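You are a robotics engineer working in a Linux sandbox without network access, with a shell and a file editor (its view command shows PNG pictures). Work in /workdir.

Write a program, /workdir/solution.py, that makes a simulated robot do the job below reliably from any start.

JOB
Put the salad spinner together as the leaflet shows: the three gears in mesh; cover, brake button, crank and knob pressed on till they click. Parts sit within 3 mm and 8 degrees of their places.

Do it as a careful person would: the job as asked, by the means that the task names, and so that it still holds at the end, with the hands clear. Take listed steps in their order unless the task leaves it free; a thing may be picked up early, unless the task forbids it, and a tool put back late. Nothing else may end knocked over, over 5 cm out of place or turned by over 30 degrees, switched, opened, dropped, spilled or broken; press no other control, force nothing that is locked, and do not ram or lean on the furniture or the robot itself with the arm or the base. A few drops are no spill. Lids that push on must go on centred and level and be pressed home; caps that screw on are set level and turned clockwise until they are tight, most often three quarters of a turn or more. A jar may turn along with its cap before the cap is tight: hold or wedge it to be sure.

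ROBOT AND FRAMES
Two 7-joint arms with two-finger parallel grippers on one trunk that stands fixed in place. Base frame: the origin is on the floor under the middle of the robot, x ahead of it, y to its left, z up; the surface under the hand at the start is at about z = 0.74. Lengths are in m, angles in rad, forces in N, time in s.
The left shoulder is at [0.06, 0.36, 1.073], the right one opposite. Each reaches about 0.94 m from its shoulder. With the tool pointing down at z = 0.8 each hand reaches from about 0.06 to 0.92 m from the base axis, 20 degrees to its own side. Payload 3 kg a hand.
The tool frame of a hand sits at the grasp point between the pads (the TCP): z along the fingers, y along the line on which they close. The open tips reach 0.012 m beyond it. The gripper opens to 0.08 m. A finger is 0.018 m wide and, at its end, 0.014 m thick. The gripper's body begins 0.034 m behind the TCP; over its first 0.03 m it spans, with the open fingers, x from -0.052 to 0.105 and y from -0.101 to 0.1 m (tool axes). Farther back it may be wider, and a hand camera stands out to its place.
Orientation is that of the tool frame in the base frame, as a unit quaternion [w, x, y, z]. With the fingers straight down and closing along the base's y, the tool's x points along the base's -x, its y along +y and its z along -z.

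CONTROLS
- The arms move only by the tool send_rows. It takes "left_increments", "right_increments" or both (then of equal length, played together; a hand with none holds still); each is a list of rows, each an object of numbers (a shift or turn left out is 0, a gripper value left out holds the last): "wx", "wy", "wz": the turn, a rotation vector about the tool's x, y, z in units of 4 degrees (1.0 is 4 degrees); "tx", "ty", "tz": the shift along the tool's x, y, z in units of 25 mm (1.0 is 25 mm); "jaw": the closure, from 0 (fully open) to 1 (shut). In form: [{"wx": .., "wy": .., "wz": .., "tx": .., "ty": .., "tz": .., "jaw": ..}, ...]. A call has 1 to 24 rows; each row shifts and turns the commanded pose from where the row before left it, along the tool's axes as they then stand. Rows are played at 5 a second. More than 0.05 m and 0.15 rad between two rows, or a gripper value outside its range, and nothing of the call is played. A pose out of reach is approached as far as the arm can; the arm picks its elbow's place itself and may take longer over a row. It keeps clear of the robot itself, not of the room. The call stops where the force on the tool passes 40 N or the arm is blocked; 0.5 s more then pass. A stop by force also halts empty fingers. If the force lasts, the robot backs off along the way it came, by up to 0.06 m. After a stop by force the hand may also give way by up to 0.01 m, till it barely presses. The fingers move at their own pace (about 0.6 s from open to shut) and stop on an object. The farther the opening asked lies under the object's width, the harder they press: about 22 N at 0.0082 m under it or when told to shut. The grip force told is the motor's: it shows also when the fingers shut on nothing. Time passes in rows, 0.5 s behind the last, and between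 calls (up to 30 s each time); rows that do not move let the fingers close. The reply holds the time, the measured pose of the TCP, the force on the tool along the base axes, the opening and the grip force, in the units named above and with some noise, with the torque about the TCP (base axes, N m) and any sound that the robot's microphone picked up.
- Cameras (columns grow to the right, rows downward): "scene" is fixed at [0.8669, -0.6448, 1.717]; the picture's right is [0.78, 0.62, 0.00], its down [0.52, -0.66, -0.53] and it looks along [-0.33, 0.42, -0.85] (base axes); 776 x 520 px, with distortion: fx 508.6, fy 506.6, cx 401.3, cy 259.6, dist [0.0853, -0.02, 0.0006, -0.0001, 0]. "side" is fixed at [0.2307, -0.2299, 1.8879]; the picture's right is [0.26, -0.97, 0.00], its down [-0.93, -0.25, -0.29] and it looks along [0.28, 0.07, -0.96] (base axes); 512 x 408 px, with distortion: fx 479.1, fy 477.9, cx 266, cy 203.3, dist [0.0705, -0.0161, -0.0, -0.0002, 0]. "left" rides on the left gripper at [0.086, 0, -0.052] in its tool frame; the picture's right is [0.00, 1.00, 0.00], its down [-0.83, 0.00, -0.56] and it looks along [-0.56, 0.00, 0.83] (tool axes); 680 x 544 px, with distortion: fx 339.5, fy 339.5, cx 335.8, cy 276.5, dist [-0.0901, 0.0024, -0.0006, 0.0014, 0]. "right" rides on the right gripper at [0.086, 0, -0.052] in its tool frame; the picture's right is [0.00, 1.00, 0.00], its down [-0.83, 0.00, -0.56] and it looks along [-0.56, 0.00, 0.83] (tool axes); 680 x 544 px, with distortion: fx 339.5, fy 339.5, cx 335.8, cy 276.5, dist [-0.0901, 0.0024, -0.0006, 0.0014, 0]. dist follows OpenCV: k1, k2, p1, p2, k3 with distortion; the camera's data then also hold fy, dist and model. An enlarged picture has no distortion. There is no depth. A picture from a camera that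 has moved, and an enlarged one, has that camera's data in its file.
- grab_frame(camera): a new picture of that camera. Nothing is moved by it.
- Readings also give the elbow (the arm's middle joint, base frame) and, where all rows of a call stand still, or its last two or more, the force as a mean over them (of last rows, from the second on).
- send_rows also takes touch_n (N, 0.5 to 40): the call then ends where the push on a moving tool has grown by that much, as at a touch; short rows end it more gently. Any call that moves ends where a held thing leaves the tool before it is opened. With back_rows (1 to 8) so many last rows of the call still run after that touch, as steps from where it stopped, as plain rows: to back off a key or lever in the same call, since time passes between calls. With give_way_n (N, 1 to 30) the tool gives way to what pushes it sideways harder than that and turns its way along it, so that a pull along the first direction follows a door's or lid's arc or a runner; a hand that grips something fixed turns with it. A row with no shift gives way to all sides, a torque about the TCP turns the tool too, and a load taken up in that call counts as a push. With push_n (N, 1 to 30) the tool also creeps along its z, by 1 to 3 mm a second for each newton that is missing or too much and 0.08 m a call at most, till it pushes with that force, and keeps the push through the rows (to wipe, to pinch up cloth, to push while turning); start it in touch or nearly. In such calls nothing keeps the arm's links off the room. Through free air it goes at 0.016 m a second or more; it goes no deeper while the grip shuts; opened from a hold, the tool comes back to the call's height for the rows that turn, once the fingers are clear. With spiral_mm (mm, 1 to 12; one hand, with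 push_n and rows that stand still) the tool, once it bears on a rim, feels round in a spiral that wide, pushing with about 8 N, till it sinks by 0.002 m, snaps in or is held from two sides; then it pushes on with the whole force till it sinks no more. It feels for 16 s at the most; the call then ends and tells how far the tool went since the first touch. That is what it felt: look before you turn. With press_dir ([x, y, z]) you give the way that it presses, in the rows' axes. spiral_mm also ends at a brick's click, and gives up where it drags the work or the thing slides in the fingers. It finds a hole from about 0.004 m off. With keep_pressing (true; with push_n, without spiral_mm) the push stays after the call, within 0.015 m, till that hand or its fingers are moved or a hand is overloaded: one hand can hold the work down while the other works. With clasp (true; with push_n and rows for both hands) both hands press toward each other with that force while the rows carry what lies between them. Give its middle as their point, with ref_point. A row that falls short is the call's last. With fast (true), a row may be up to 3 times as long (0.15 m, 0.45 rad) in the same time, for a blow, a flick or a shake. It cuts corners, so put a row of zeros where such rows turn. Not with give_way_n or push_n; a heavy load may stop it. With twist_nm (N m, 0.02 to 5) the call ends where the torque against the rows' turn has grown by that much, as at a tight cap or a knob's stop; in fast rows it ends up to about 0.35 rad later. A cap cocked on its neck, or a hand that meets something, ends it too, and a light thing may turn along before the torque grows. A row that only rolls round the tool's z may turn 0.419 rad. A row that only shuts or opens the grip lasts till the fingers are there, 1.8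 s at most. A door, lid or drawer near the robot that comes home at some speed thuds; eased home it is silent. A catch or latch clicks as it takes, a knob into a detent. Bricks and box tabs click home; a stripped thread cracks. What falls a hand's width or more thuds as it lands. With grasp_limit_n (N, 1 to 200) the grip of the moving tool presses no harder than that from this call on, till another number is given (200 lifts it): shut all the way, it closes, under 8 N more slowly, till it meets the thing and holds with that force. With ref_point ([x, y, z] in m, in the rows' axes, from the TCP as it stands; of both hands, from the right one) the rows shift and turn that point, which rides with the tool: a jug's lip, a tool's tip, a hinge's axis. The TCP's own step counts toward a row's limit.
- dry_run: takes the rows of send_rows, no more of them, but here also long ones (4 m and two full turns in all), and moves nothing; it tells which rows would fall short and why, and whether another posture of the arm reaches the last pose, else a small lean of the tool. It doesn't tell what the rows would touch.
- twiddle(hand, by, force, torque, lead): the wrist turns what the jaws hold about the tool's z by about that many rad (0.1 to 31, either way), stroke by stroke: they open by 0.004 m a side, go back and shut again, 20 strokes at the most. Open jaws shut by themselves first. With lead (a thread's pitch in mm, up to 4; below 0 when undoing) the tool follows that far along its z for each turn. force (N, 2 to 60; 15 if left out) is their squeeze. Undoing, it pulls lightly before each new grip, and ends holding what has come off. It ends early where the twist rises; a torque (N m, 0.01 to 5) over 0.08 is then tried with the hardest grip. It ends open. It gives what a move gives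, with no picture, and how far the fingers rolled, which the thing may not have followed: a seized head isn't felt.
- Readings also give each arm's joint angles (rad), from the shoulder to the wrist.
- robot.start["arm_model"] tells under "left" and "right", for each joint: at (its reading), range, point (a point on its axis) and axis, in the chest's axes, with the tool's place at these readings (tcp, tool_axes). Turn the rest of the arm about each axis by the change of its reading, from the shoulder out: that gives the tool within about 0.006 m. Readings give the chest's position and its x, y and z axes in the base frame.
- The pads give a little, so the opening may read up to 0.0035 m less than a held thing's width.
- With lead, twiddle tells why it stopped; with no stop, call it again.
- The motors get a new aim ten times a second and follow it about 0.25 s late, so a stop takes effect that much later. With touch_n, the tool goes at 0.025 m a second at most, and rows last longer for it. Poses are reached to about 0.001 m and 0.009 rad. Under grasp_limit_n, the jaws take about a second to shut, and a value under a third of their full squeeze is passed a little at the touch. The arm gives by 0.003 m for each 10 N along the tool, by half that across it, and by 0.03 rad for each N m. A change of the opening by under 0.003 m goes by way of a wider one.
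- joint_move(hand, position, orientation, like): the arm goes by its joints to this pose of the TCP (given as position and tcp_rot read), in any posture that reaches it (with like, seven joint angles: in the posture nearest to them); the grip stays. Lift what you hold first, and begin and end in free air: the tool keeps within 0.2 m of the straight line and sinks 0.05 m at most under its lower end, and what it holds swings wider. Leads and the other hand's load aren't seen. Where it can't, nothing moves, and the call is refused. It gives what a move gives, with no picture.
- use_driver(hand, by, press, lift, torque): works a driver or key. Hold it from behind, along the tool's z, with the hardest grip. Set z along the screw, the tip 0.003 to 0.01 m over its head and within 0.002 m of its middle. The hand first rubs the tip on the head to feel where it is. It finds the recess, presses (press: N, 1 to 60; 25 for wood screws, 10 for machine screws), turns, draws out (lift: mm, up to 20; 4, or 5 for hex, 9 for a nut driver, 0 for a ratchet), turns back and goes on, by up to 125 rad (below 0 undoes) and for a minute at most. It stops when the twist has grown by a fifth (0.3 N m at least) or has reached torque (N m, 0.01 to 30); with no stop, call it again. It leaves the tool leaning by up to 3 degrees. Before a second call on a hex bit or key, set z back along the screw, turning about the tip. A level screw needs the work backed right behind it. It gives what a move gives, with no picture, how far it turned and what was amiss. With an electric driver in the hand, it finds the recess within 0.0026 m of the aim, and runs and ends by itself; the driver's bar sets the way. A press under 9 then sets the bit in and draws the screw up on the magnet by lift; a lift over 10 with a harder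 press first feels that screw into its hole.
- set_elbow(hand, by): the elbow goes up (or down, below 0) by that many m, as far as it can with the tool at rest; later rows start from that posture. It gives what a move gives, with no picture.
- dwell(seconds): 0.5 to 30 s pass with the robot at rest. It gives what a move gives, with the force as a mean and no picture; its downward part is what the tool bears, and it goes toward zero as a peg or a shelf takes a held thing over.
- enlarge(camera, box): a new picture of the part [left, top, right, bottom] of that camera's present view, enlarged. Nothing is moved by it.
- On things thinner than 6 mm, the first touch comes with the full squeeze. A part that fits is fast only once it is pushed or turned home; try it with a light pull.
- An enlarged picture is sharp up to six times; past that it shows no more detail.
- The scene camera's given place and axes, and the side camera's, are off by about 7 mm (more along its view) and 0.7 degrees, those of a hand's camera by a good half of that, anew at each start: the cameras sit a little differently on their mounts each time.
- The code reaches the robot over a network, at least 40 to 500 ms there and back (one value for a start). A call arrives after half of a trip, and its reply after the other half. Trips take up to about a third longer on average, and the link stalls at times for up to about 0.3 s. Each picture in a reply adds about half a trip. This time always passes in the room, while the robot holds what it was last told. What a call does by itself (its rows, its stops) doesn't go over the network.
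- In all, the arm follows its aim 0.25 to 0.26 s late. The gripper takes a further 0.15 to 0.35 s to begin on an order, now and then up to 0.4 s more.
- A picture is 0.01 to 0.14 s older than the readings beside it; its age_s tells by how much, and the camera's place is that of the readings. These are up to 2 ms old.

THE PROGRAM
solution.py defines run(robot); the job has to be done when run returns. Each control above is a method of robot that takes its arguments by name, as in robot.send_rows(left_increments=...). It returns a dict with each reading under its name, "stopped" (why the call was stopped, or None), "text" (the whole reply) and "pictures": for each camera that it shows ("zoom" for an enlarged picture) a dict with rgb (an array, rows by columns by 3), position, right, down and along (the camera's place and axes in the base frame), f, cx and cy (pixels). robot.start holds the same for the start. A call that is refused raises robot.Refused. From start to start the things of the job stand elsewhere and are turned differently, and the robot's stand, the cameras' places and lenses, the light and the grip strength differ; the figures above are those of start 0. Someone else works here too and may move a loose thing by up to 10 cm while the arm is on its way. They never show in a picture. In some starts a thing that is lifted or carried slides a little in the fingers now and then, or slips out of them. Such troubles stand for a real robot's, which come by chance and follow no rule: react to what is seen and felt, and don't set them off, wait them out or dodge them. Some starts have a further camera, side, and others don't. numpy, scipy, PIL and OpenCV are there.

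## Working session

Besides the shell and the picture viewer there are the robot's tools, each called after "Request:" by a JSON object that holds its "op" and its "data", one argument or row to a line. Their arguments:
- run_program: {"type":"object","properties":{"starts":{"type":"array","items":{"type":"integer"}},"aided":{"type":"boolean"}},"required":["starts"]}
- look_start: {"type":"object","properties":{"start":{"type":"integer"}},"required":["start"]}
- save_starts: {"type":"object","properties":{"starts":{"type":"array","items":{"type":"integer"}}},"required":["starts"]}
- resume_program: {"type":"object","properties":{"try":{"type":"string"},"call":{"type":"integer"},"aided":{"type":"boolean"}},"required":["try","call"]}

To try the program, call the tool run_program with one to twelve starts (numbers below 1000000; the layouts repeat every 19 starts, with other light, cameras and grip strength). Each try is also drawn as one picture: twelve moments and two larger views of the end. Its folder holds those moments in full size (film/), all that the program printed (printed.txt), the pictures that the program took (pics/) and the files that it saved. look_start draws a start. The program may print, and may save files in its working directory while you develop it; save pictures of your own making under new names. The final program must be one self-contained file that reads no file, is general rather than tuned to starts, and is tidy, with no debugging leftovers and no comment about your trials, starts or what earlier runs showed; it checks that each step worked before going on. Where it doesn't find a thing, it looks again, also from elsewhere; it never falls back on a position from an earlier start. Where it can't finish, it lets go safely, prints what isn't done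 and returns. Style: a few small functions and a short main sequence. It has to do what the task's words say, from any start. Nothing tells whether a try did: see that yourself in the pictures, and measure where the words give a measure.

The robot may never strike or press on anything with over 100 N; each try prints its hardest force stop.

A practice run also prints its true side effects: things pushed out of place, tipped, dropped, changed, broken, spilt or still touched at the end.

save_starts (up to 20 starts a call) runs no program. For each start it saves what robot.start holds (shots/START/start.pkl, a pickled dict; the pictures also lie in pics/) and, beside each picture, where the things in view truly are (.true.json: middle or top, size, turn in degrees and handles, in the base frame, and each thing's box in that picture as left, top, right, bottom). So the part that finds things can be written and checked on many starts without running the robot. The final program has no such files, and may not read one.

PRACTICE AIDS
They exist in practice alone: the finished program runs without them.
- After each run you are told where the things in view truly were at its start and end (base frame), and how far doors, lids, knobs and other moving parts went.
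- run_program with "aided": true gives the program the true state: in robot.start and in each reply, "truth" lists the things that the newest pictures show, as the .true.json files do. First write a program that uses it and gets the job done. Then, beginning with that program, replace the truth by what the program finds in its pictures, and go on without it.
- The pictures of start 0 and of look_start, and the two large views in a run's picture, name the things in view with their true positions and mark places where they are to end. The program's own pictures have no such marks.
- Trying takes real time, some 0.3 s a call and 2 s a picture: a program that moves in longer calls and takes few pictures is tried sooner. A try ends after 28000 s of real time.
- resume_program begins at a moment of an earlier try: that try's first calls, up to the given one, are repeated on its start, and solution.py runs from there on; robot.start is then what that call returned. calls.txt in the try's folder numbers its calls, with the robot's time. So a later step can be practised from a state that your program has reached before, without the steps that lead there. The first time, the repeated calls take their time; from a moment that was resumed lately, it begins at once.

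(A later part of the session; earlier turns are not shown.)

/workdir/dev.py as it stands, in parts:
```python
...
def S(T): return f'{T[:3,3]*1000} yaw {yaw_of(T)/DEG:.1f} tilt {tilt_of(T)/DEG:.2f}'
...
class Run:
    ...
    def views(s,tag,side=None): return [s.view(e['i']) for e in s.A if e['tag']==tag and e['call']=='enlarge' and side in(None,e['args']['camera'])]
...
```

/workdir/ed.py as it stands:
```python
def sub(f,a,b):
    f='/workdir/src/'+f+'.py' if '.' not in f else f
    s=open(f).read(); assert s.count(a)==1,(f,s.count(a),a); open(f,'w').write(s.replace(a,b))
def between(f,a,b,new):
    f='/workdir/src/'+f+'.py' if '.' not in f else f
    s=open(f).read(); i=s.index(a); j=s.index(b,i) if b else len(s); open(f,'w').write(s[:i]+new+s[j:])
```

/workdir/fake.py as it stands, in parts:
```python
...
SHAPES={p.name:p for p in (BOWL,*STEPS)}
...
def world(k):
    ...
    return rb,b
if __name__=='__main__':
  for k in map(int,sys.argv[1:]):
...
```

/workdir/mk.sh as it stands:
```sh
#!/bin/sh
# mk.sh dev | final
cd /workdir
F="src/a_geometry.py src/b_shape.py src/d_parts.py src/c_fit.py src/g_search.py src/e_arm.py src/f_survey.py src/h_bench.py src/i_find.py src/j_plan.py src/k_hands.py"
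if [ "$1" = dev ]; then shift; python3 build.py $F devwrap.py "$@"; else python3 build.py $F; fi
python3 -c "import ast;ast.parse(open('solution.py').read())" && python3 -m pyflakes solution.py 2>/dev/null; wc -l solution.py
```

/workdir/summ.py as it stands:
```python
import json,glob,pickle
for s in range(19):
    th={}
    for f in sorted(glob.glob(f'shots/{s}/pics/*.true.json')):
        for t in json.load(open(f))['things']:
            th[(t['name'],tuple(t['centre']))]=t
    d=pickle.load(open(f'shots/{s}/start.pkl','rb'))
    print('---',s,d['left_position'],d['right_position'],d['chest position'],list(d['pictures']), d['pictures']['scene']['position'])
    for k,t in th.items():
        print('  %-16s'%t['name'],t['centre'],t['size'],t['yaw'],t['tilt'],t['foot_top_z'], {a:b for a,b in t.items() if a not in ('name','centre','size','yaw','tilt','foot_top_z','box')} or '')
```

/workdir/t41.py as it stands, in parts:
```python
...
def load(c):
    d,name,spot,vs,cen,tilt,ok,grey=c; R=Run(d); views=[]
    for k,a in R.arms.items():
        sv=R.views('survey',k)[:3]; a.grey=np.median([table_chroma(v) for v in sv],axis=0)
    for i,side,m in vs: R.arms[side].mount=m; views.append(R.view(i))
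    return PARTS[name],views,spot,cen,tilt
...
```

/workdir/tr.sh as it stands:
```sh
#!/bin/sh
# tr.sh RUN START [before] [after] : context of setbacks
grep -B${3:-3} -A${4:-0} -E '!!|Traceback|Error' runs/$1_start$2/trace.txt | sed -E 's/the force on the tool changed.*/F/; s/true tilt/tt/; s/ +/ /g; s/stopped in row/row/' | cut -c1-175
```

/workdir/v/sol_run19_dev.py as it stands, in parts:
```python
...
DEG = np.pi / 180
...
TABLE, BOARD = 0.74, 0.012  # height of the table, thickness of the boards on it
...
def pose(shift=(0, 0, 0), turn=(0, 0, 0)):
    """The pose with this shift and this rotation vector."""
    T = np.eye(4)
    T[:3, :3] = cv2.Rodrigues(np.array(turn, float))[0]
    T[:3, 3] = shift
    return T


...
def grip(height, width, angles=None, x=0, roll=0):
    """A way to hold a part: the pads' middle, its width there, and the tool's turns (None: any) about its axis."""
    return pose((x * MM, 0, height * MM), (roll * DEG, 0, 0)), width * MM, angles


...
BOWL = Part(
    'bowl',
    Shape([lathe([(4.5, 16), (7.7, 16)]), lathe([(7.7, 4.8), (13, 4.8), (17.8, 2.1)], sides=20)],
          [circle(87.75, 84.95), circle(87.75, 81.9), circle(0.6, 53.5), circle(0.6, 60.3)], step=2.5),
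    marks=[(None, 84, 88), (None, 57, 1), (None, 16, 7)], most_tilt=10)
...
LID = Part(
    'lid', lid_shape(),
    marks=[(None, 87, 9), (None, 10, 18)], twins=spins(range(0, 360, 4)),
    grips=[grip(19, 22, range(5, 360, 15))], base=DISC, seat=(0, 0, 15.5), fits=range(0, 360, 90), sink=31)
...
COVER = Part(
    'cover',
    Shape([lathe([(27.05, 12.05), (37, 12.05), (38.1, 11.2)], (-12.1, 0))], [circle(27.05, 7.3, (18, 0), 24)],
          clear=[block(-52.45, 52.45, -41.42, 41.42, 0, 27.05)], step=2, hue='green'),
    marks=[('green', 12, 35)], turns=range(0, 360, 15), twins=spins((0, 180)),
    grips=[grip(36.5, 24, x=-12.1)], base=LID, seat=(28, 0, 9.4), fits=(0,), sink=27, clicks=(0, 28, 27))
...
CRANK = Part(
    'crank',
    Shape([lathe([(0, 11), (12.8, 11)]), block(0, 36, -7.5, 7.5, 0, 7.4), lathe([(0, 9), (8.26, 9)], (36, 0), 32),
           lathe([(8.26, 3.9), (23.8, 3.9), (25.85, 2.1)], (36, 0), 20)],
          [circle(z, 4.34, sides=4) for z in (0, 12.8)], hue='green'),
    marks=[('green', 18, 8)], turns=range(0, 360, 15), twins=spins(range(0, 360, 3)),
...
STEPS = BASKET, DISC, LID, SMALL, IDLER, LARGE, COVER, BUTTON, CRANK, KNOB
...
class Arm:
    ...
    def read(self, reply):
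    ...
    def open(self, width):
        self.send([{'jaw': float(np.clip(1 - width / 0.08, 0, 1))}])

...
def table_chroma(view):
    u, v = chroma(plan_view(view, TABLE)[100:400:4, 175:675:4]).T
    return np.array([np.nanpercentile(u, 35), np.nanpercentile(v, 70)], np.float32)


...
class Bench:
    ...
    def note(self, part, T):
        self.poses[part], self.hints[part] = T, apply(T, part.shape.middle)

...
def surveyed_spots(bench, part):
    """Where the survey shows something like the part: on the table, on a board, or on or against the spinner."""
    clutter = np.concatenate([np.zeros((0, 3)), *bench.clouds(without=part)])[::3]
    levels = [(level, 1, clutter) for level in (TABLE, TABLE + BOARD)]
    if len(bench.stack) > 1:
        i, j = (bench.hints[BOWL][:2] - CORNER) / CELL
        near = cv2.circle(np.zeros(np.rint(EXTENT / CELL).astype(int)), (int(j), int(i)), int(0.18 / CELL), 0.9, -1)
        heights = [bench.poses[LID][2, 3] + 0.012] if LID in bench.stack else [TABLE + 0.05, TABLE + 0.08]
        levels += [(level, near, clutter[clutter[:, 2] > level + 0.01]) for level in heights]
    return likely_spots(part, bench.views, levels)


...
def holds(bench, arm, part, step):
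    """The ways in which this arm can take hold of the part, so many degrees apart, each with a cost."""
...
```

```bash
cd /workdir && cat > t49.py <<'E'
import sys; a=sys.argv[1:]; sys.argv=sys.argv[:1]
exec(open('fake.py').read().split("if __name__")[0])
def state(start):
    F=pickle.load(open(f'runs/020_start{start}/fits.pkl','rb'))
    rb,b=world(start%19)
    kind,name,_,_,r,_,poses=F[-1]
    b.poses={}; b.hints={}
    for n,T in poses.items(): b.note(SHAPES[n],T)
    p=SHAPES[name]; b.note(p,r[0]); b.stack=[BOWL,*STEPS[:STEPS.index(p)]]
    return rb,b,p
if __name__=='__main__':
  for s in (149,150):
    rb,b,p=state(s); T=b.poses[p]
    print(s,p.name,S(T),'bowl',b.hints[BOWL]*1000,'dist',np.linalg.norm((b.hints[p]-b.hints[BOWL])[:2]),'axis',T[:3,2],'x',T[:3,0], 'leaflet',S(b.leaflet))
    for arm in b.arms: print(arm.side,len(list(holds(b,arm,p,5))))
    if s==150:
        p.grips=[*p.grips,*[grip(4.5,9,(0,180),x=0,roll=90)]]
        for arm in b.arms: print(arm.side,len(list(holds(b,arm,p,5))))
E
python3 t49.py
```

```text
Traceback (most recent call last):
  File "/workdir/t49.py", line 14, in <module>
    print(s,p.name,S(T),'bowl',b.hints[BOWL]*1000,'dist',np.linalg.norm((b.hints[p]-b.hints[BOWL])[:2]),'axis',T[:3,2],'x',T[:3,0], 'leaflet',S(b.leaflet))
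                                                                                                                                              ~^^^^^^^^^^^
  File "<string>", line 7, in S
TypeError: 'NoneType' object is not subscriptable
```

```bash
cd /workdir && grep chart runs/020_start149/trace.txt runs/020_start150/trace.txt; ls shots; python3 summ.py 2>/dev/null | head -8 | cut -c1-400; ls shots/16 shots/16/pics
```

```text
runs/020_start149/trace.txt:   28 #14   chart 2 [878.3  86.9 740. ] yaw 8.0 tilt 0.0
runs/020_start149/trace.txt:   96 #46   chart 2 [880.4  82.9 740. ] yaw 7.0 tilt 0.0
runs/020_start150/trace.txt:   27 #14   chart 2 [836.7 167.1 740. ] yaw -10.0 tilt 0.0
runs/020_start150/trace.txt:   92 #48   chart 2 [833.3 165.6 740. ] yaw -10.0 tilt 0.0
0
1
10
11
12
13
14
15
16
17
18
2
3
4
5
6
7
8
9
--- 0 [0.5117, 0.1069, 1.0421] [0.4994, -0.286, 1.0418] [-0.0, -0.0001, 1.0732] ['scene', 'right', 'left', 'side'] [ 0.8669 -0.6448  1.717 ]
  spinner bowl     [0.596, -0.099, 0.784] [0.169, 0.169, 0.088] -89.0 0 [0.74, 0.828] 
  spinner basket   [0.656, 0.299, 0.786] [0.147, 0.147, 0.068] -14.0 0 [0.752, 0.82] 
  drive disc       [0.667, 0.09, 0.775] [0.137, 0.137, 0.046] -180.0 0 [0.752, 0.798] 
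  spinner lid      [0.632, -0.307, 0.768] [0.174, 0.174, 0.032] -176.0 0 [0.752, 0.784] 
  small gear       [0.418, 0.33, 0.744] [0.025, 0.026, 0.009] -113.0 0 [0.74, 0.749] 
  idler gear       [0.452, 0.071, 0.754] [0.03, 0.03, 0.009] -156.0 48 [0.736, 0.771] 
  large gear       [0.519, 0.118, 0.772] [0.047, 0.047, 0.04] 176.0 0 [0.752, 0.792] 
shots/16:
pics
start.pkl

shots/16/pics:
000_left.json
000_left.png
000_left.true.json
000_right.json
000_right.png
000_right.true.json
000_scene.json
000_scene.png
000_scene.true.json
000_side.json
000_side.png
000_side.true.json
```

```bash
cd /workdir && python3 - <<'E'
s=open('t49.py').read()
s=s.replace("    b.poses={}; b.hints={}\n","    b.poses={}; b.hints={}\n    import re; m=re.findall(r'chart \\d \\[(.*)\\] yaw (\\S+)',open(f'runs/020_start{start}/trace.txt').read())[-1]; b.leaflet=pose(np.array(m[0].split(),float)/1000,(0,0,float(m[1])*DEG))\n")
open('t49.py','w').write(s)
E
python3 t49.py
```

```text
149 crank [835.99   1.15 755.01] yaw 76.1 tilt 163.56 bowl [688.01  60.28 783.78] dist 0.16895840072401258 axis [-0.02 -0.28 -0.96] x [ 0.1  -0.96  0.28] leaflet [880.4  82.9 740. ] yaw 7.0 tilt 0.00
left 0
right 0
150 small gear [561.97 143.62 752.47] yaw 135.6 tilt 90.05 bowl [630.55 100.02 783.82] dist 0.08442837026648521 axis [-0.97 -0.24 -0.  ] x [-0.2   0.83 -0.53] leaflet [833.3 165.6 740. ] yaw -10.0 tilt 0.00
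left 0
right 0
left 0
right 0
```

```bash
cd /workdir && python3 - <<'E'
from ed import *
sub('i_find',"""        heights = [bench.poses[LID][2, 3] + 0.012] if LID in bench.stack else [TABLE + 0.05, TABLE + 0.08]
        levels += [(level, near, clutter[clutter[:, 2] > level + 0.01]) for level in heights]
""","""        tops = [bench.poses[top][2, 3] + height for top, height in ((LID, 0.012), (COVER, 0.027)) if top in bench.stack]
        for level in tops or (TABLE + 0.05, TABLE + 0.08):
            levels.append((level, near, clutter[clutter[:, 2] > level + 0.01]))
""")
E
cat > t50.py <<'E'
import sys
exec(open('t49.py').read().split("if __name__")[0].replace('''.split("''','XX') if False else open('t49.py').read().rsplit("if __name__",1)[0])
R=Run('/workdir/runs/020_start146')
for k,a in R.arms.items():
    sv=R.views('survey',k)[:3]; a.grey=np.median([table_chroma(v) for v in sv],axis=0)
rb,b,p=state(146); b.stack=[BOWL,*STEPS[:8]]; b.poses.pop(CRANK,None)
F=pickle.load(open('runs/020_start146/fits.pkl','rb'))
b.note(LID,F[-2][4][0])
print([q.name for q in b.poses])
vs=R.views('survey')
for V in (vs[-12:-6],vs[-6:]):
    b.views=V; print(np.array(surveyed_spots(b,CRANK))*1000)
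E
python3 t50.py
```

```text
['bowl', 'knob', 'basket', 'disc', 'lid', 'small gear', 'idler gear', 'large gear', 'cover', 'brake button']
[[666.    -6.   871.91]
 [648.   -42.   871.91]]
[[ 656.    -24.    871.91]
 [ 696.    -22.    871.91]
 [1152.   -244.    752.92]]
```

```bash
cd /workdir && ./mk.sh dev
```

```text
1600 solution.py
```

Request:
{"op": "run_program", "data": {
  "starts": [209,210,211,212,213,214,215,216,217,218,219,220],
  "aided": true
}}

```text
start 209: the program ran to its end; ended at 693 s after 391 calls; force stops 0; side effects: none; picture: runs/021_start209/film.png
truly, at the start (base frame, m): spinner bowl middle [0.596, -0.099, 0.784], turned -89.0 degrees; spinner basket middle [0.656, 0.299, 0.786], turned -14.0 degrees; drive disc middle [0.667, 0.091, 0.775], turned -180.0 degrees; spinner lid middle [0.632, -0.306, 0.768], turned -176.0 degrees; small gear middle [0.417, 0.33, 0.744], turned -113.0 degrees; idler gear middle [0.452, 0.071, 0.754], turned -156.0 degrees; large gear middle [0.519, 0.118, 0.772], turned 176.0 degrees; gear cover middle [0.666, -0.553, 0.769], turned -113.0 degrees; brake button middle [0.542, -0.526, 0.763], turned 44.0 degrees; spinner crank middle [0.441, -0.102, 0.753], turned -63.0 degrees; spinner knob middle [0.557, -0.448, 0.766], turned 38.0 degrees; prep board middle [0.59, 0.179, 0.746], turned -91.0 degrees; prep board middle [0.587, -0.37, 0.746], turned -91.0 degrees; spinner leaflet middle [0.873, -0.022, 0.873], turned -93.0 degrees
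truly, at the end (base frame, m): spinner bowl middle [0.596, -0.099, 0.784], turned -89.0 degrees; spinner basket middle [0.597, -0.099, 0.782], turned -4.0 degrees; drive disc middle [0.597, -0.099, 0.829], turned -179.0 degrees; spinner lid middle [0.597, -0.099, 0.838], turned -88.0 degrees; small gear middle [0.561, -0.01, 0.744], turned -122.0 degrees; idler gear middle [0.452, 0.071, 0.754], turned -156.0 degrees; large gear middle [0.519, 0.118, 0.772], turned 176.0 degrees; gear cover middle [0.666, -0.553, 0.769], turned -113.0 degrees; brake button middle [0.542, -0.526, 0.763], turned 44.0 degrees; spinner crank middle [0.441, -0.102, 0.753], turned -63.0 degrees; spinner knob middle [0.557, -0.448, 0.766], turned 38.0 degrees
small gear: it slipped out of the fingers
small gear: there is no way to take hold of it
small gear: there is no way to take hold of it
small gear: there is no way to take hold of it
small gear: there is no way to take hold of it
small gear: there is no way to take hold of it
small gear: there is no way to take hold of it
small gear: there is no way to take hold of it
small gear: there is no way to take hold of it
small gear: there is no way to take hold of it
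small gear: there is no way to take hold of it
small gear: there is no way to take hold of it
small gear: there is no way to take hold of it
Stopped because the small gear would not go into its place. Not fitted: small gear, idler gear, large gear, cover, brake button, crank, knob.

start 210: the program ran to its end; ended at 966 s after 485 calls; force stops 0; side effects: none; picture: runs/021_start210/film.png
truly, at the start (base frame, m): spinner bowl middle [0.589, 0.005, 0.784], turned -90.0 degrees; spinner basket middle [0.641, 0.426, 0.786], turned 77.0 degrees; drive disc middle [0.634, 0.191, 0.775], turned -90.0 degrees; spinner lid middle [0.626, -0.193, 0.768], turned -90.0 degrees; small gear middle [0.427, 0.372, 0.744], turned -28.0 degrees; idler gear middle [0.453, 0.454, 0.752], turned 22.0 degrees; large gear middle [0.437, 0.075, 0.76], turned 38.0 degrees; gear cover middle [0.714, -0.405, 0.769], turned -55.0 degrees; brake button middle [0.458, -0.309, 0.763], turned -102.0 degrees; spinner crank middle [0.404, -0.112, 0.753], turned -74.0 degrees; spinner knob middle [0.411, -0.237, 0.752], turned -99.0 degrees; prep board middle [0.584, 0.281, 0.746], turned -90.0 degrees; prep board middle [0.584, -0.271, 0.746], turned -90.0 degrees; spinner leaflet middle [0.889, 0.026, 0.873], turned -75.0 degrees
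truly, at the end (base frame, m): spinner bowl middle [0.589, 0.005, 0.784], turned -90.0 degrees; spinner basket middle [0.589, 0.005, 0.782], turned 86.0 degrees; drive disc middle [0.589, 0.005, 0.829], turned -32.0 degrees; spinner lid middle [0.588, 0.004, 0.838], turned -121.0 degrees; small gear middle [0.589, 0.005, 0.847], turned -126.0 degrees; idler gear middle [0.596, -0.019, 0.847], turned 3.0 degrees; large gear middle [0.565, -0.034, 0.863], turned 55.0 degrees; gear cover middle [0.574, -0.02, 0.851], turned -121.0 degrees; brake button middle [0.616, 0.05, 0.843], turned -102.0 degrees; spinner crank middle [0.576, -0.02, 0.884], turned 55.0 degrees; spinner knob middle [0.587, -0.004, 0.892], turned -169.0 degrees
The salad spinner is put together.

start 211: the program ran to its end; ended at 1167 s after 633 calls; force stops 0; side effects: none; picture: runs/021_start211/film.png
truly, at the start (base frame, m): spinner bowl middle [0.486, -0.094, 0.784], turned -94.0 degrees; spinner basket middle [0.58, 0.351, 0.786], turned -46.0 degrees; drive disc middle [0.533, 0.132, 0.775], turned 28.0 degrees; spinner lid middle [0.526, -0.293, 0.768], turned -90.0 degrees; small gear middle [0.328, 0.104, 0.744], turned 49.0 degrees; idler gear middle [0.302, 0.26, 0.745], turned 75.0 degrees; large gear middle [0.388, 0.368, 0.767], turned 64.0 degrees; gear cover middle [0.631, -0.479, 0.768], turned 179.0 degrees; brake button middle [0.616, -0.172, 0.751], turned 111.0 degrees; spinner crank middle [0.295, -0.204, 0.753], turned -43.0 degrees; spinner knob middle [0.391, -0.313, 0.766], turned -125.0 degrees; prep board middle [0.48, 0.187, 0.746], turned -87.0 degrees; spinner leaflet middle [0.783, -0.134, 0.873], turned -78.0 degrees; prep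 board middle [0.484, -0.371, 0.746], turned -90.0 degrees
truly, at the end (base frame, m): spinner bowl middle [0.484, -0.096, 0.784], turned -90.0 degrees; spinner basket middle [0.485, -0.096, 0.782], turned -56.0 degrees; drive disc middle [0.485, -0.096, 0.829], turned 8.0 degrees; spinner lid middle [0.484, -0.095, 0.838], turned -87.0 degrees; small gear middle [0.485, -0.095, 0.847], turned 105.0 degrees; idler gear middle [0.504, -0.11, 0.847], turned -10.0 degrees; large gear middle [0.487, -0.14, 0.863], turned 86.0 degrees; gear cover middle [0.486, -0.123, 0.851], turned -86.0 degrees; brake button middle [0.481, -0.041, 0.843], turned 87.0 degrees; spinner crank middle [0.486, -0.122, 0.884], turned 92.0 degrees; spinner knob middle [0.486, -0.102, 0.892], turned -124.0 degrees
small gear: the fingers did not close on it
small gear: it slipped out of the fingers
idler gear: it slipped out of the fingers
The salad spinner is put together.

start 212: the program ran to its end; ended at 791 s after 459 calls; force stops 0; side effects: none; picture: runs/021_start212/film.png
truly, at the start (base frame, m): spinner bowl middle [0.546, -0.043, 0.784], turned -89.0 degrees; spinner basket middle [0.584, 0.362, 0.786], turned -132.0 degrees; drive disc middle [0.584, 0.141, 0.775], turned -90.0 degrees; spinner lid middle [0.575, -0.237, 0.768], turned -90.0 degrees; small gear middle [0.412, 0.449, 0.744], turned -47.0 degrees; idler gear middle [0.385, 0.397, 0.745], turned 90.0 degrees; large gear middle [0.451, 0.133, 0.772], turned -144.0 degrees; gear cover middle [0.645, -0.428, 0.771], turned 104.0 degrees; brake button middle [0.696, -0.287, 0.751], turned -24.0 degrees; spinner crank middle [0.363, -0.032, 0.753], turned 19.0 degrees; spinner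 knob middle [0.518, -0.522, 0.754], turned -57.0 degrees; prep board middle [0.534, 0.231, 0.746], turned -90.0 degrees; prep board middle [0.533, -0.315, 0.746], turned -90.0 degrees; spinner leaflet middle [0.828, -0.062, 0.873], turned -89.0 degrees
truly, at the end (base frame, m): spinner bowl middle [0.546, -0.043, 0.784], turned -89.0 degrees; spinner basket middle [0.546, -0.044, 0.782], turned -119.0 degrees; drive disc middle [0.546, -0.044, 0.829], turned -61.0 degrees; spinner lid middle [0.545, -0.043, 0.838], turned -58.0 degrees; small gear middle [0.546, -0.044, 0.847], turned -64.0 degrees; idler gear middle [0.57, -0.047, 0.847], turned 96.0 degrees; large gear middle [0.57, -0.082, 0.863], turned -153.0 degrees; gear cover middle [0.56, -0.067, 0.851], turned -59.0 degrees; brake button middle [0.517, 0.003, 0.843], turned 35.0 degrees; spinner crank middle [0.561, -0.065, 0.884], turned 118.0 degrees; spinner knob middle [0.553, -0.048, 0.892], turned -60.0 degrees
The salad spinner is put together.

start 213: the program ran to its end; ended at 919 s after 449 calls; force stops 0; side effects: none; picture: runs/021_start213/film.png
truly, at the start (base frame, m): spinner bowl middle [0.639, -0.095, 0.784], turned -90.0 degrees; spinner basket middle [0.694, 0.371, 0.783], turned -165.0 degrees; drive disc middle [0.684, 0.091, 0.775], turned -90.0 degrees; spinner lid middle [0.676, -0.293, 0.768], turned -90.0 degrees; small gear middle [0.449, 0.096, 0.744], turned 48.0 degrees; idler gear middle [0.475, 0.035, 0.745], turned -171.0 degrees; large gear middle [0.514, 0.386, 0.76], turned -34.0 degrees; gear cover middle [0.703, -0.575, 0.767], turned -115.0 degrees; brake button middle [0.486, -0.488, 0.751], turned 95.0 degrees; spinner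 crank middle [0.467, -0.243, 0.753], turned 8.0 degrees; spinner knob middle [0.557, -0.337, 0.766], turned 55.0 degrees; prep board middle [0.634, -0.371, 0.746], turned -90.0 degrees; prep board middle [0.634, 0.181, 0.746], turned -90.0 degrees
truly, at the end (base frame, m): spinner bowl middle [0.639, -0.095, 0.784], turned -90.0 degrees; spinner basket middle [0.639, -0.095, 0.782], turned -176.0 degrees; drive disc middle [0.64, -0.095, 0.829], turned -61.0 degrees; spinner lid middle [0.64, -0.094, 0.838], turned -61.0 degrees; small gear middle [0.639, -0.095, 0.847], turned 119.0 degrees; idler gear middle [0.665, -0.099, 0.847], turned 147.0 degrees; large gear middle [0.663, -0.134, 0.863], turned -62.0 degrees; gear cover middle [0.654, -0.119, 0.851], turned -61.0 degrees; brake button middle [0.613, -0.047, 0.843], turned -148.0 degrees; spinner crank middle [0.654, -0.118, 0.884], turned 119.0 degrees; spinner knob middle [0.645, -0.1, 0.892], turned 53.0 degrees
The salad spinner is put together.

start 214: the program ran to its end; ended at 852 s after 489 calls; force stops 0; side effects: none; picture: runs/021_start214/film.png
truly, at the start (base frame, m): spinner bowl middle [0.618, -0.102, 0.784], turned 6.0 degrees; spinner basket middle [0.7, 0.288, 0.786], turned 66.0 degrees; drive disc middle [0.634, 0.091, 0.775], turned -90.0 degrees; spinner lid middle [0.615, -0.311, 0.768], turned -91.0 degrees; small gear middle [0.425, 0.224, 0.744], turned -15.0 degrees; idler gear middle [0.488, 0.069, 0.757], turned 66.0 degrees; large gear middle [0.396, 0.035, 0.76], turned 135.0 degrees; gear cover middle [0.478, -0.572, 0.768], turned 117.0 degrees; brake button middle [0.741, -0.441, 0.751], turned 7.0 degrees; spinner crank middle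 [0.399, -0.401, 0.753], turned 97.0 degrees; spinner knob middle [0.491, -0.26, 0.766], turned 120.0 degrees; prep board middle [0.584, 0.181, 0.746], turned -90.0 degrees; prep board middle [0.573, -0.388, 0.746], turned -91.0 degrees
truly, at the end (base frame, m): spinner bowl middle [0.618, -0.102, 0.784], turned 5.0 degrees; spinner basket middle [0.618, -0.103, 0.782], turned 58.0 degrees; drive disc middle [0.619, -0.102, 0.829], turned -63.0 degrees; spinner lid middle [0.618, -0.102, 0.838], turned -63.0 degrees; small gear middle [0.619, -0.102, 0.847], turned -62.0 degrees; idler gear middle [0.643, -0.107, 0.847], turned 58.0 degrees; large gear middle [0.639, -0.142, 0.863], turned 116.0 degrees; gear cover middle [0.631, -0.127, 0.851], turned -63.0 degrees; brake button middle [0.594, -0.054, 0.843], turned 35.0 degrees; spinner crank middle [0.632, -0.125, 0.884], turned 116.0 degrees; spinner knob middle [0.623, -0.108, 0.892], turned 115.0 degrees
large gear: it is no longer where it was seen
The salad spinner is put together.

start 215: the program ran to its end; ended at 996 s after 515 calls; force stops 0; side effects: none; picture: runs/021_start215/film.png
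truly, at the start (base frame, m): spinner bowl middle [0.631, -0.043, 0.784], turned -90.0 degrees; spinner basket middle [0.682, 0.319, 0.786], turned -90.0 degrees; drive disc middle [0.684, 0.141, 0.775], turned -90.0 degrees; spinner lid middle [0.679, -0.245, 0.768], turned -91.0 degrees; small gear middle [0.757, 0.466, 0.744], turned 58.0 degrees; idler gear middle [0.493, -0.024, 0.745], turned -154.0 degrees; large gear middle [0.504, 0.255, 0.772], turned -28.0 degrees; gear cover middle [0.639, -0.482, 0.771], turned -120.0 degrees; brake button middle [0.738, -0.377, 0.763], turned -39.0 degrees; spinner crank middle [0.448, -0.258, 0.753], turned 107.0 degrees; spinner knob middle [0.556, -0.169, 0.766], turned -89.0 degrees; prep board middle [0.634, 0.231, 0.746], turned -90.0 degrees; prep board middle [0.635, -0.322, 0.746], turned -91.0 degrees
truly, at the end (base frame, m): spinner bowl middle [0.632, -0.042, 0.784], turned -89.0 degrees; spinner basket middle [0.632, -0.042, 0.782], turned -89.0 degrees; drive disc middle [0.632, -0.041, 0.829], turned -94.0 degrees; spinner lid middle [0.632, -0.041, 0.838], turned -89.0 degrees; small gear middle [0.632, -0.041, 0.847], turned 86.0 degrees; idler gear middle [0.652, -0.056, 0.847], turned 10.0 degrees; large gear middle [0.633, -0.086, 0.863], turned -4.0 degrees; gear cover middle [0.633, -0.069, 0.851], turned -89.0 degrees; brake button middle [0.631, 0.013, 0.843], turned -39.0 degrees; spinner crank middle [0.635, -0.068, 0.884], turned 85.0 degrees; spinner knob middle [0.637, -0.048, 0.892], turned -89.0 degrees
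disc: it slipped out of the fingers
The salad spinner is put together.

start 216: the program ran to its end; ended at 779 s after 448 calls; force stops 0; side effects: none; picture: runs/021_start216/film.png
truly, at the start (base frame, m): spinner bowl middle [0.595, -0.037, 0.784], turned -84.0 degrees; spinner basket middle [0.622, 0.355, 0.786], turned 158.0 degrees; drive disc middle [0.638, 0.155, 0.775], turned -90.0 degrees; spinner lid middle [0.618, -0.243, 0.768], turned -90.0 degrees; small gear middle [0.398, 0.277, 0.744], turned -169.0 degrees; idler gear middle [0.413, 0.173, 0.745], turned 43.0 degrees; large gear middle [0.447, -0.052, 0.76], turned 23.0 degrees; gear cover middle [0.548, -0.516, 0.766], turned -177.0 degrees; brake button middle [0.395, -0.234, 0.751], turned 142.0 degrees; spinner crank middle [0.453, -0.355, 0.765], turned -60.0 degrees; spinner knob middle [0.594, -0.412, 0.766], turned -28.0 degrees; prep board middle [0.588, 0.245, 0.746], turned -90.0 degrees; spinner leaflet middle [0.895, -0.039, 0.873], turned -76.0 degrees; prep board middle [0.576, -0.321, 0.746], turned -90.0 degrees
truly, at the end (base frame, m): spinner bowl middle [0.595, -0.037, 0.784], turned -84.0 degrees; spinner basket middle [0.595, -0.036, 0.782], turned 151.0 degrees; drive disc middle [0.595, -0.037, 0.829], turned -91.0 degrees; spinner lid middle [0.595, -0.036, 0.838], turned -89.0 degrees; small gear middle [0.594, -0.037, 0.847], turned -91.0 degrees; idler gear middle [0.614, -0.052, 0.847], turned 32.0 degrees; large gear middle [0.596, -0.081, 0.863], turned 90.0 degrees; gear cover middle [0.595, -0.064, 0.851], turned -89.0 degrees; brake button middle [0.595, 0.018, 0.843], turned 144.0 degrees; spinner crank middle [0.596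, -0.063, 0.884], turned 91.0 degrees; spinner knob middle [0.596, -0.044, 0.892], turned -24.0 degrees
The salad spinner is put together.

start 217: the program ran to its end; ended at 873 s after 486 calls; force stops 0; side effects: none; picture: runs/021_start217/film.png
truly, at the start (base frame, m): spinner bowl middle [0.68, -0.045, 0.784], turned -90.0 degrees; spinner basket middle [0.777, 0.325, 0.786], turned 88.0 degrees; drive disc middle [0.747, 0.14, 0.775], turned -170.0 degrees; spinner lid middle [0.726, -0.243, 0.768], turned -90.0 degrees; small gear middle [0.561, 0.265, 0.756], turned 70.0 degrees; idler gear middle [0.547, -0.098, 0.745], turned 97.0 degrees; large gear middle [0.568, 0.41, 0.769], turned 168.0 degrees; gear cover middle [0.812, -0.475, 0.768], turned 102.0 degrees; brake button middle [0.501, -0.271, 0.751], turned -88.0 degrees; spinner crank middle [0.54, -0.263, 0.753], turned -82.0 degrees; spinner knob middle [0.66, -0.395, 0.766], turned 127.0 degrees; prep board middle [0.684, 0.231, 0.746], turned -90.0 degrees; prep board middle [0.684, -0.321, 0.746], turned -90.0 degrees; spinner leaflet middle [0.985, -0.099, 0.873], turned -83.0 degrees
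truly, at the end (base frame, m): spinner bowl middle [0.68, -0.045, 0.784], turned -90.0 degrees; spinner basket middle [0.681, -0.045, 0.782], turned 89.0 degrees; drive disc middle [0.681, -0.046, 0.829], turned -150.0 degrees; spinner lid middle [0.681, -0.046, 0.838], turned -60.0 degrees; small gear middle [0.68, -0.046, 0.847], turned 117.0 degrees; idler gear middle [0.705, -0.05, 0.847], turned -176.0 degrees; large gear middle [0.704, -0.085, 0.863], turned -153.0 degrees; gear cover middle [0.695, -0.07, 0.851], turned -59.0 degrees; brake button middle [0.654, 0.001, 0.843], turned -57.0 degrees; spinner crank middle [0.696, -0.069, 0.884], turned 118.0 degrees; spinner knob middle [0.687, -0.051, 0.892], turned 122.0 degrees
The salad spinner is put together.

start 218: the program ran to its end; ended at 963 s after 499 calls; force stops 0; side effects: none; picture: runs/021_start218/film.png
truly, at the start (base frame, m): spinner bowl middle [0.72, -0.15, 0.784], turned 2.0 degrees; spinner basket middle [0.828, 0.236, 0.784], turned -151.0 degrees; drive disc middle [0.763, 0.049, 0.775], turned 90.0 degrees; spinner lid middle [0.726, -0.343, 0.768], turned -90.0 degrees; small gear middle [0.671, 0.267, 0.756], turned 176.0 degrees; idler gear middle [0.511, 0.136, 0.745], turned -60.0 degrees; large gear middle [0.527, 0.004, 0.766], turned -89.0 degrees; gear cover middle [0.768, -0.615, 0.767], turned -78.0 degrees; brake button middle [0.633, -0.623, 0.751], turned -26.0 degrees; spinner crank middle [0.515, -0.336, 0.753], turned 161.0 degrees; spinner knob middle [0.506, -0.253, 0.754], turned 125.0 degrees; prep board middle [0.684, -0.421, 0.746], turned -90.0 degrees; prep board middle [0.684, 0.131, 0.746], turned -90.0 degrees
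truly, at the end (base frame, m): spinner bowl middle [0.72, -0.15, 0.784], turned 2.0 degrees; spinner basket middle [0.721, -0.15, 0.782], turned -173.0 degrees; drive disc middle [0.721, -0.15, 0.829], turned 122.0 degrees; spinner lid middle [0.721, -0.15, 0.838], turned -58.0 degrees; small gear middle [0.721, -0.15, 0.847], turned 124.0 degrees; idler gear middle [0.746, -0.153, 0.847], turned -58.0 degrees; large gear middle [0.745, -0.188, 0.863], turned -61.0 degrees; gear cover middle [0.736, -0.173, 0.851], turned -58.0 degrees; brake button middle [0.693, -0.104, 0.843], turned 7.0 degrees; spinner crank middle [0.737, -0.172, 0.884], turned 119.0 degrees; spinner knob middle [0.727, -0.155, 0.892], turned 125.0 degrees
knob: it is no longer where it was seen
The salad spinner is put together.

start 219: the program ran to its end; ended at 909 s after 508 calls; force stops 0; side effects: none; picture: runs/021_start219/film.png
truly, at the start (base frame, m): spinner bowl middle [0.641, 0.002, 0.784], turned -93.0 degrees; spinner basket middle [0.722, 0.464, 0.784], turned -90.0 degrees; drive disc middle [0.623, 0.189, 0.775], turned 88.0 degrees; spinner lid middle [0.679, -0.254, 0.768], turned -89.0 degrees; small gear middle [0.497, 0.123, 0.752], turned -70.0 degrees; idler gear middle [0.447, 0.242, 0.745], turned 144.0 degrees; large gear middle [0.478, 0.378, 0.766], turned -170.0 degrees; gear cover middle [0.678, -0.473, 0.766], turned -10.0 degrees; brake button middle [0.459, -0.046, 0.751], turned 92.0 degrees; spinner crank middle [0.514, -0.471, 0.753], turned 86.0 degrees; spinner knob middle [0.468, -0.37, 0.752], turned -89.0 degrees; prep board middle [0.634, -0.271, 0.746], turned -90.0 degrees; prep board middle [0.634, 0.281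, 0.746], turned -90.0 degrees; spinner leaflet middle [0.924, -0.043, 0.873], turned -100.0 degrees
truly, at the end (base frame, m): spinner bowl middle [0.642, 0.002, 0.784], turned -93.0 degrees; spinner basket middle [0.642, 0.002, 0.782], turned -94.0 degrees; drive disc middle [0.642, 0.003, 0.829], turned 146.0 degrees; spinner lid middle [0.642, 0.003, 0.838], turned -123.0 degrees; small gear middle [0.642, 0.002, 0.847], turned -123.0 degrees; idler gear middle [0.65, -0.02, 0.847], turned 148.0 degrees; large gear middle [0.618, -0.035, 0.863], turned 147.0 degrees; gear cover middle [0.627, -0.02, 0.851], turned -123.0 degrees; brake button middle [0.671, 0.049, 0.843], turned 92.0 degrees; spinner crank middle [0.628, -0.02, 0.884], turned 57.0 degrees; spinner knob middle [0.638, -0.003, 0.892], turned -73.0 degrees
crank: it is no longer where it was seen
The salad spinner is put together.

start 220: the program ran to its end; ended at 917 s after 486 calls; force stops 0; side effects: none; picture: runs/021_start220/film.png
truly, at the start (base frame, m): spinner bowl middle [0.689, -0.045, 0.784], turned -90.0 degrees; spinner basket middle [0.809, 0.36, 0.786], turned 42.0 degrees; drive disc middle [0.728, 0.141, 0.775], turned 11.0 degrees; spinner lid middle [0.726, -0.243, 0.768], turned -90.0 degrees; small gear middle [0.583, 0.279, 0.756], turned 54.0 degrees; idler gear middle [0.547, 0.139, 0.751], turned -108.0 degrees; large gear middle [0.596, 0.434, 0.76], turned -28.0 degrees; gear cover middle [0.702, -0.431, 0.771], turned -81.0 degrees; brake button middle [0.472, -0.192, 0.75], turned 80.0 degrees; spinner crank middle [0.534, -0.271, 0.76], turned 166.0 degrees; spinner knob middle [0.53, -0.47, 0.754], turned -118.0 degrees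; prep board middle [0.695, 0.236, 0.746], turned -93.0 degrees; prep board middle [0.684, -0.321, 0.746], turned -90.0 degrees
truly, at the end (base frame, m): spinner bowl middle [0.689, -0.045, 0.784], turned -90.0 degrees; spinner basket middle [0.689, -0.045, 0.782], turned 31.0 degrees; drive disc middle [0.689, -0.045, 0.829], turned 33.0 degrees; spinner lid middle [0.689, -0.045, 0.838], turned -59.0 degrees; small gear middle [0.689, -0.045, 0.847], turned 124.0 degrees; idler gear middle [0.714, -0.049, 0.847], turned -150.0 degrees; large gear middle [0.712, -0.084, 0.863], turned -61.0 degrees; gear cover middle [0.703, -0.07, 0.851], turned -59.0 degrees; brake button middle [0.662, 0.001, 0.843], turned -177.0 degrees; spinner crank middle [0.704, -0.068, 0.884], turned 119.0 degrees; spinner knob middle [0.694, -0.051, 0.892], turned -119.0 degrees
The salad spinner is put together.
```

```bash
cd /workdir; ./tr.sh 021 209 2 6 | head -24; ls runs/021_start209/pics | tail -4; python3 - <<'E'
import cv2,glob,os,numpy as np
f=sorted(glob.glob('/workdir/runs/021_start209/pics/*.png'),key=lambda f:int(os.path.basename(f).split('_')[0]))[-4:]
cv2.imwrite('/workdir/pics/x.png',np.hstack([cv2.resize(cv2.imread(x),(480,384)) for x in f]))
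E
```

```text
 421 #225 HEARD thud
 421 #225 stopped in insert small gear : row 20 (left hand): the held thing left the tool; the commanded pose is now the measured one
 425 #227 !! transfer small gear it slipped out of the fingers
 439 #234 fit lid 2 moved [ 0. -0.4 0.2] yaw 0.0 tilt 0.0 q 0.71 | err [ 0.1 -0.5 -0.8] tt 0 yaw -88
 466 #248 survey done
 473 #254 search small gear r [560.8 -9.7 748.6] yaw 171.4 tilt 179.9 q 0.70 1s | err [-0.2 0.2 0.1] tt 180 yaw -122
 473 #254 !! transfer small gear there is no way to take hold of it
 484 #260 fit lid 2 moved [-0.3 -0.1 -0.1] yaw -0.0 tilt 0.0 q 0.69 | err [-0.2 -0.6 -0.9] tt 0 yaw -88
 491 #266 search small gear r [561.1 -9.7 748.5] yaw 94.6 tilt 179.9 q 0.68 1s | err [0.1 0.3 0. ] tt 180 yaw -122
 491 #266 !! transfer small gear there is no way to take hold of it
 502 #272 fit lid 2 moved [0. 0.2 0.2] yaw -0.0 tilt 0.1 q 0.66 | err [-0.1 -0.4 -0.7] tt 0 yaw -88
 510 #278 search small gear r [560.5 -9.5 749.2] yaw -85.6 tilt 179.7 q 0.69 1s | err [-0.5 0.5 0.7] tt 180 yaw -122
 510 #278 !! transfer small gear there is no way to take hold of it
 520 #284 fit lid 2 moved [ 0.1 -0.1 0. ] yaw -0.0 tilt 0.0 q 0.67 | err [-0.1 -0.4 -0.7] tt 0 yaw -88
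 528 #290 search small gear r [560.6 -9.5 749.2] yaw 166.5 tilt 179.7 q 0.69 1s | err [-0.4 0.5 0.7] tt 180 yaw -122
 528 #290 !! transfer small gear there is no way to take hold of it
 539 #296 fit lid 2 moved [ 0. -0. -0.2] yaw 0.1 tilt 0.0 q 0.69 | err [-0.1 -0.4 -1. ] tt 0 yaw -88
 546 #302 search small gear r [560.2 -9.5 749.7] yaw -68.2 tilt 179.6 q 0.68 1s | err [-0.8 0.5 1.2] tt 180 yaw -122
 546 #302 !! transfer small gear there is no way to take hold of it
 558 #308 fit lid 2 moved [-0. -0.2 0.2] yaw -0.1 tilt 0.1 q 0.68 | err [-0.1 -0.6 -0.7] tt 0 yaw -88
 565 #315 search small gear r [560.8 -9.6 748.9] yaw 5.5 tilt 179.7 q 0.69 1s | err [-0.2 0.3 0.4] tt 180 yaw -122
 565 #315 !! transfer small gear there is no way to take hold of it
 576 #321 fit lid 2 moved [ 0.1 0.3 -0.4] yaw 0.1 tilt 0.0 q 0.70 | err [-0.1 -0.3 -1.2] tt 0 yaw -88
 583 #327 search small gear r [560.5 -9.6 749.1] yaw 99.1 tilt 179.7 q 0.70 1s | err [-0.5 0.4 0.6] tt 180 yaw -122
428_zoom.json
428_zoom.png
431_zoom.json
431_zoom.png
```

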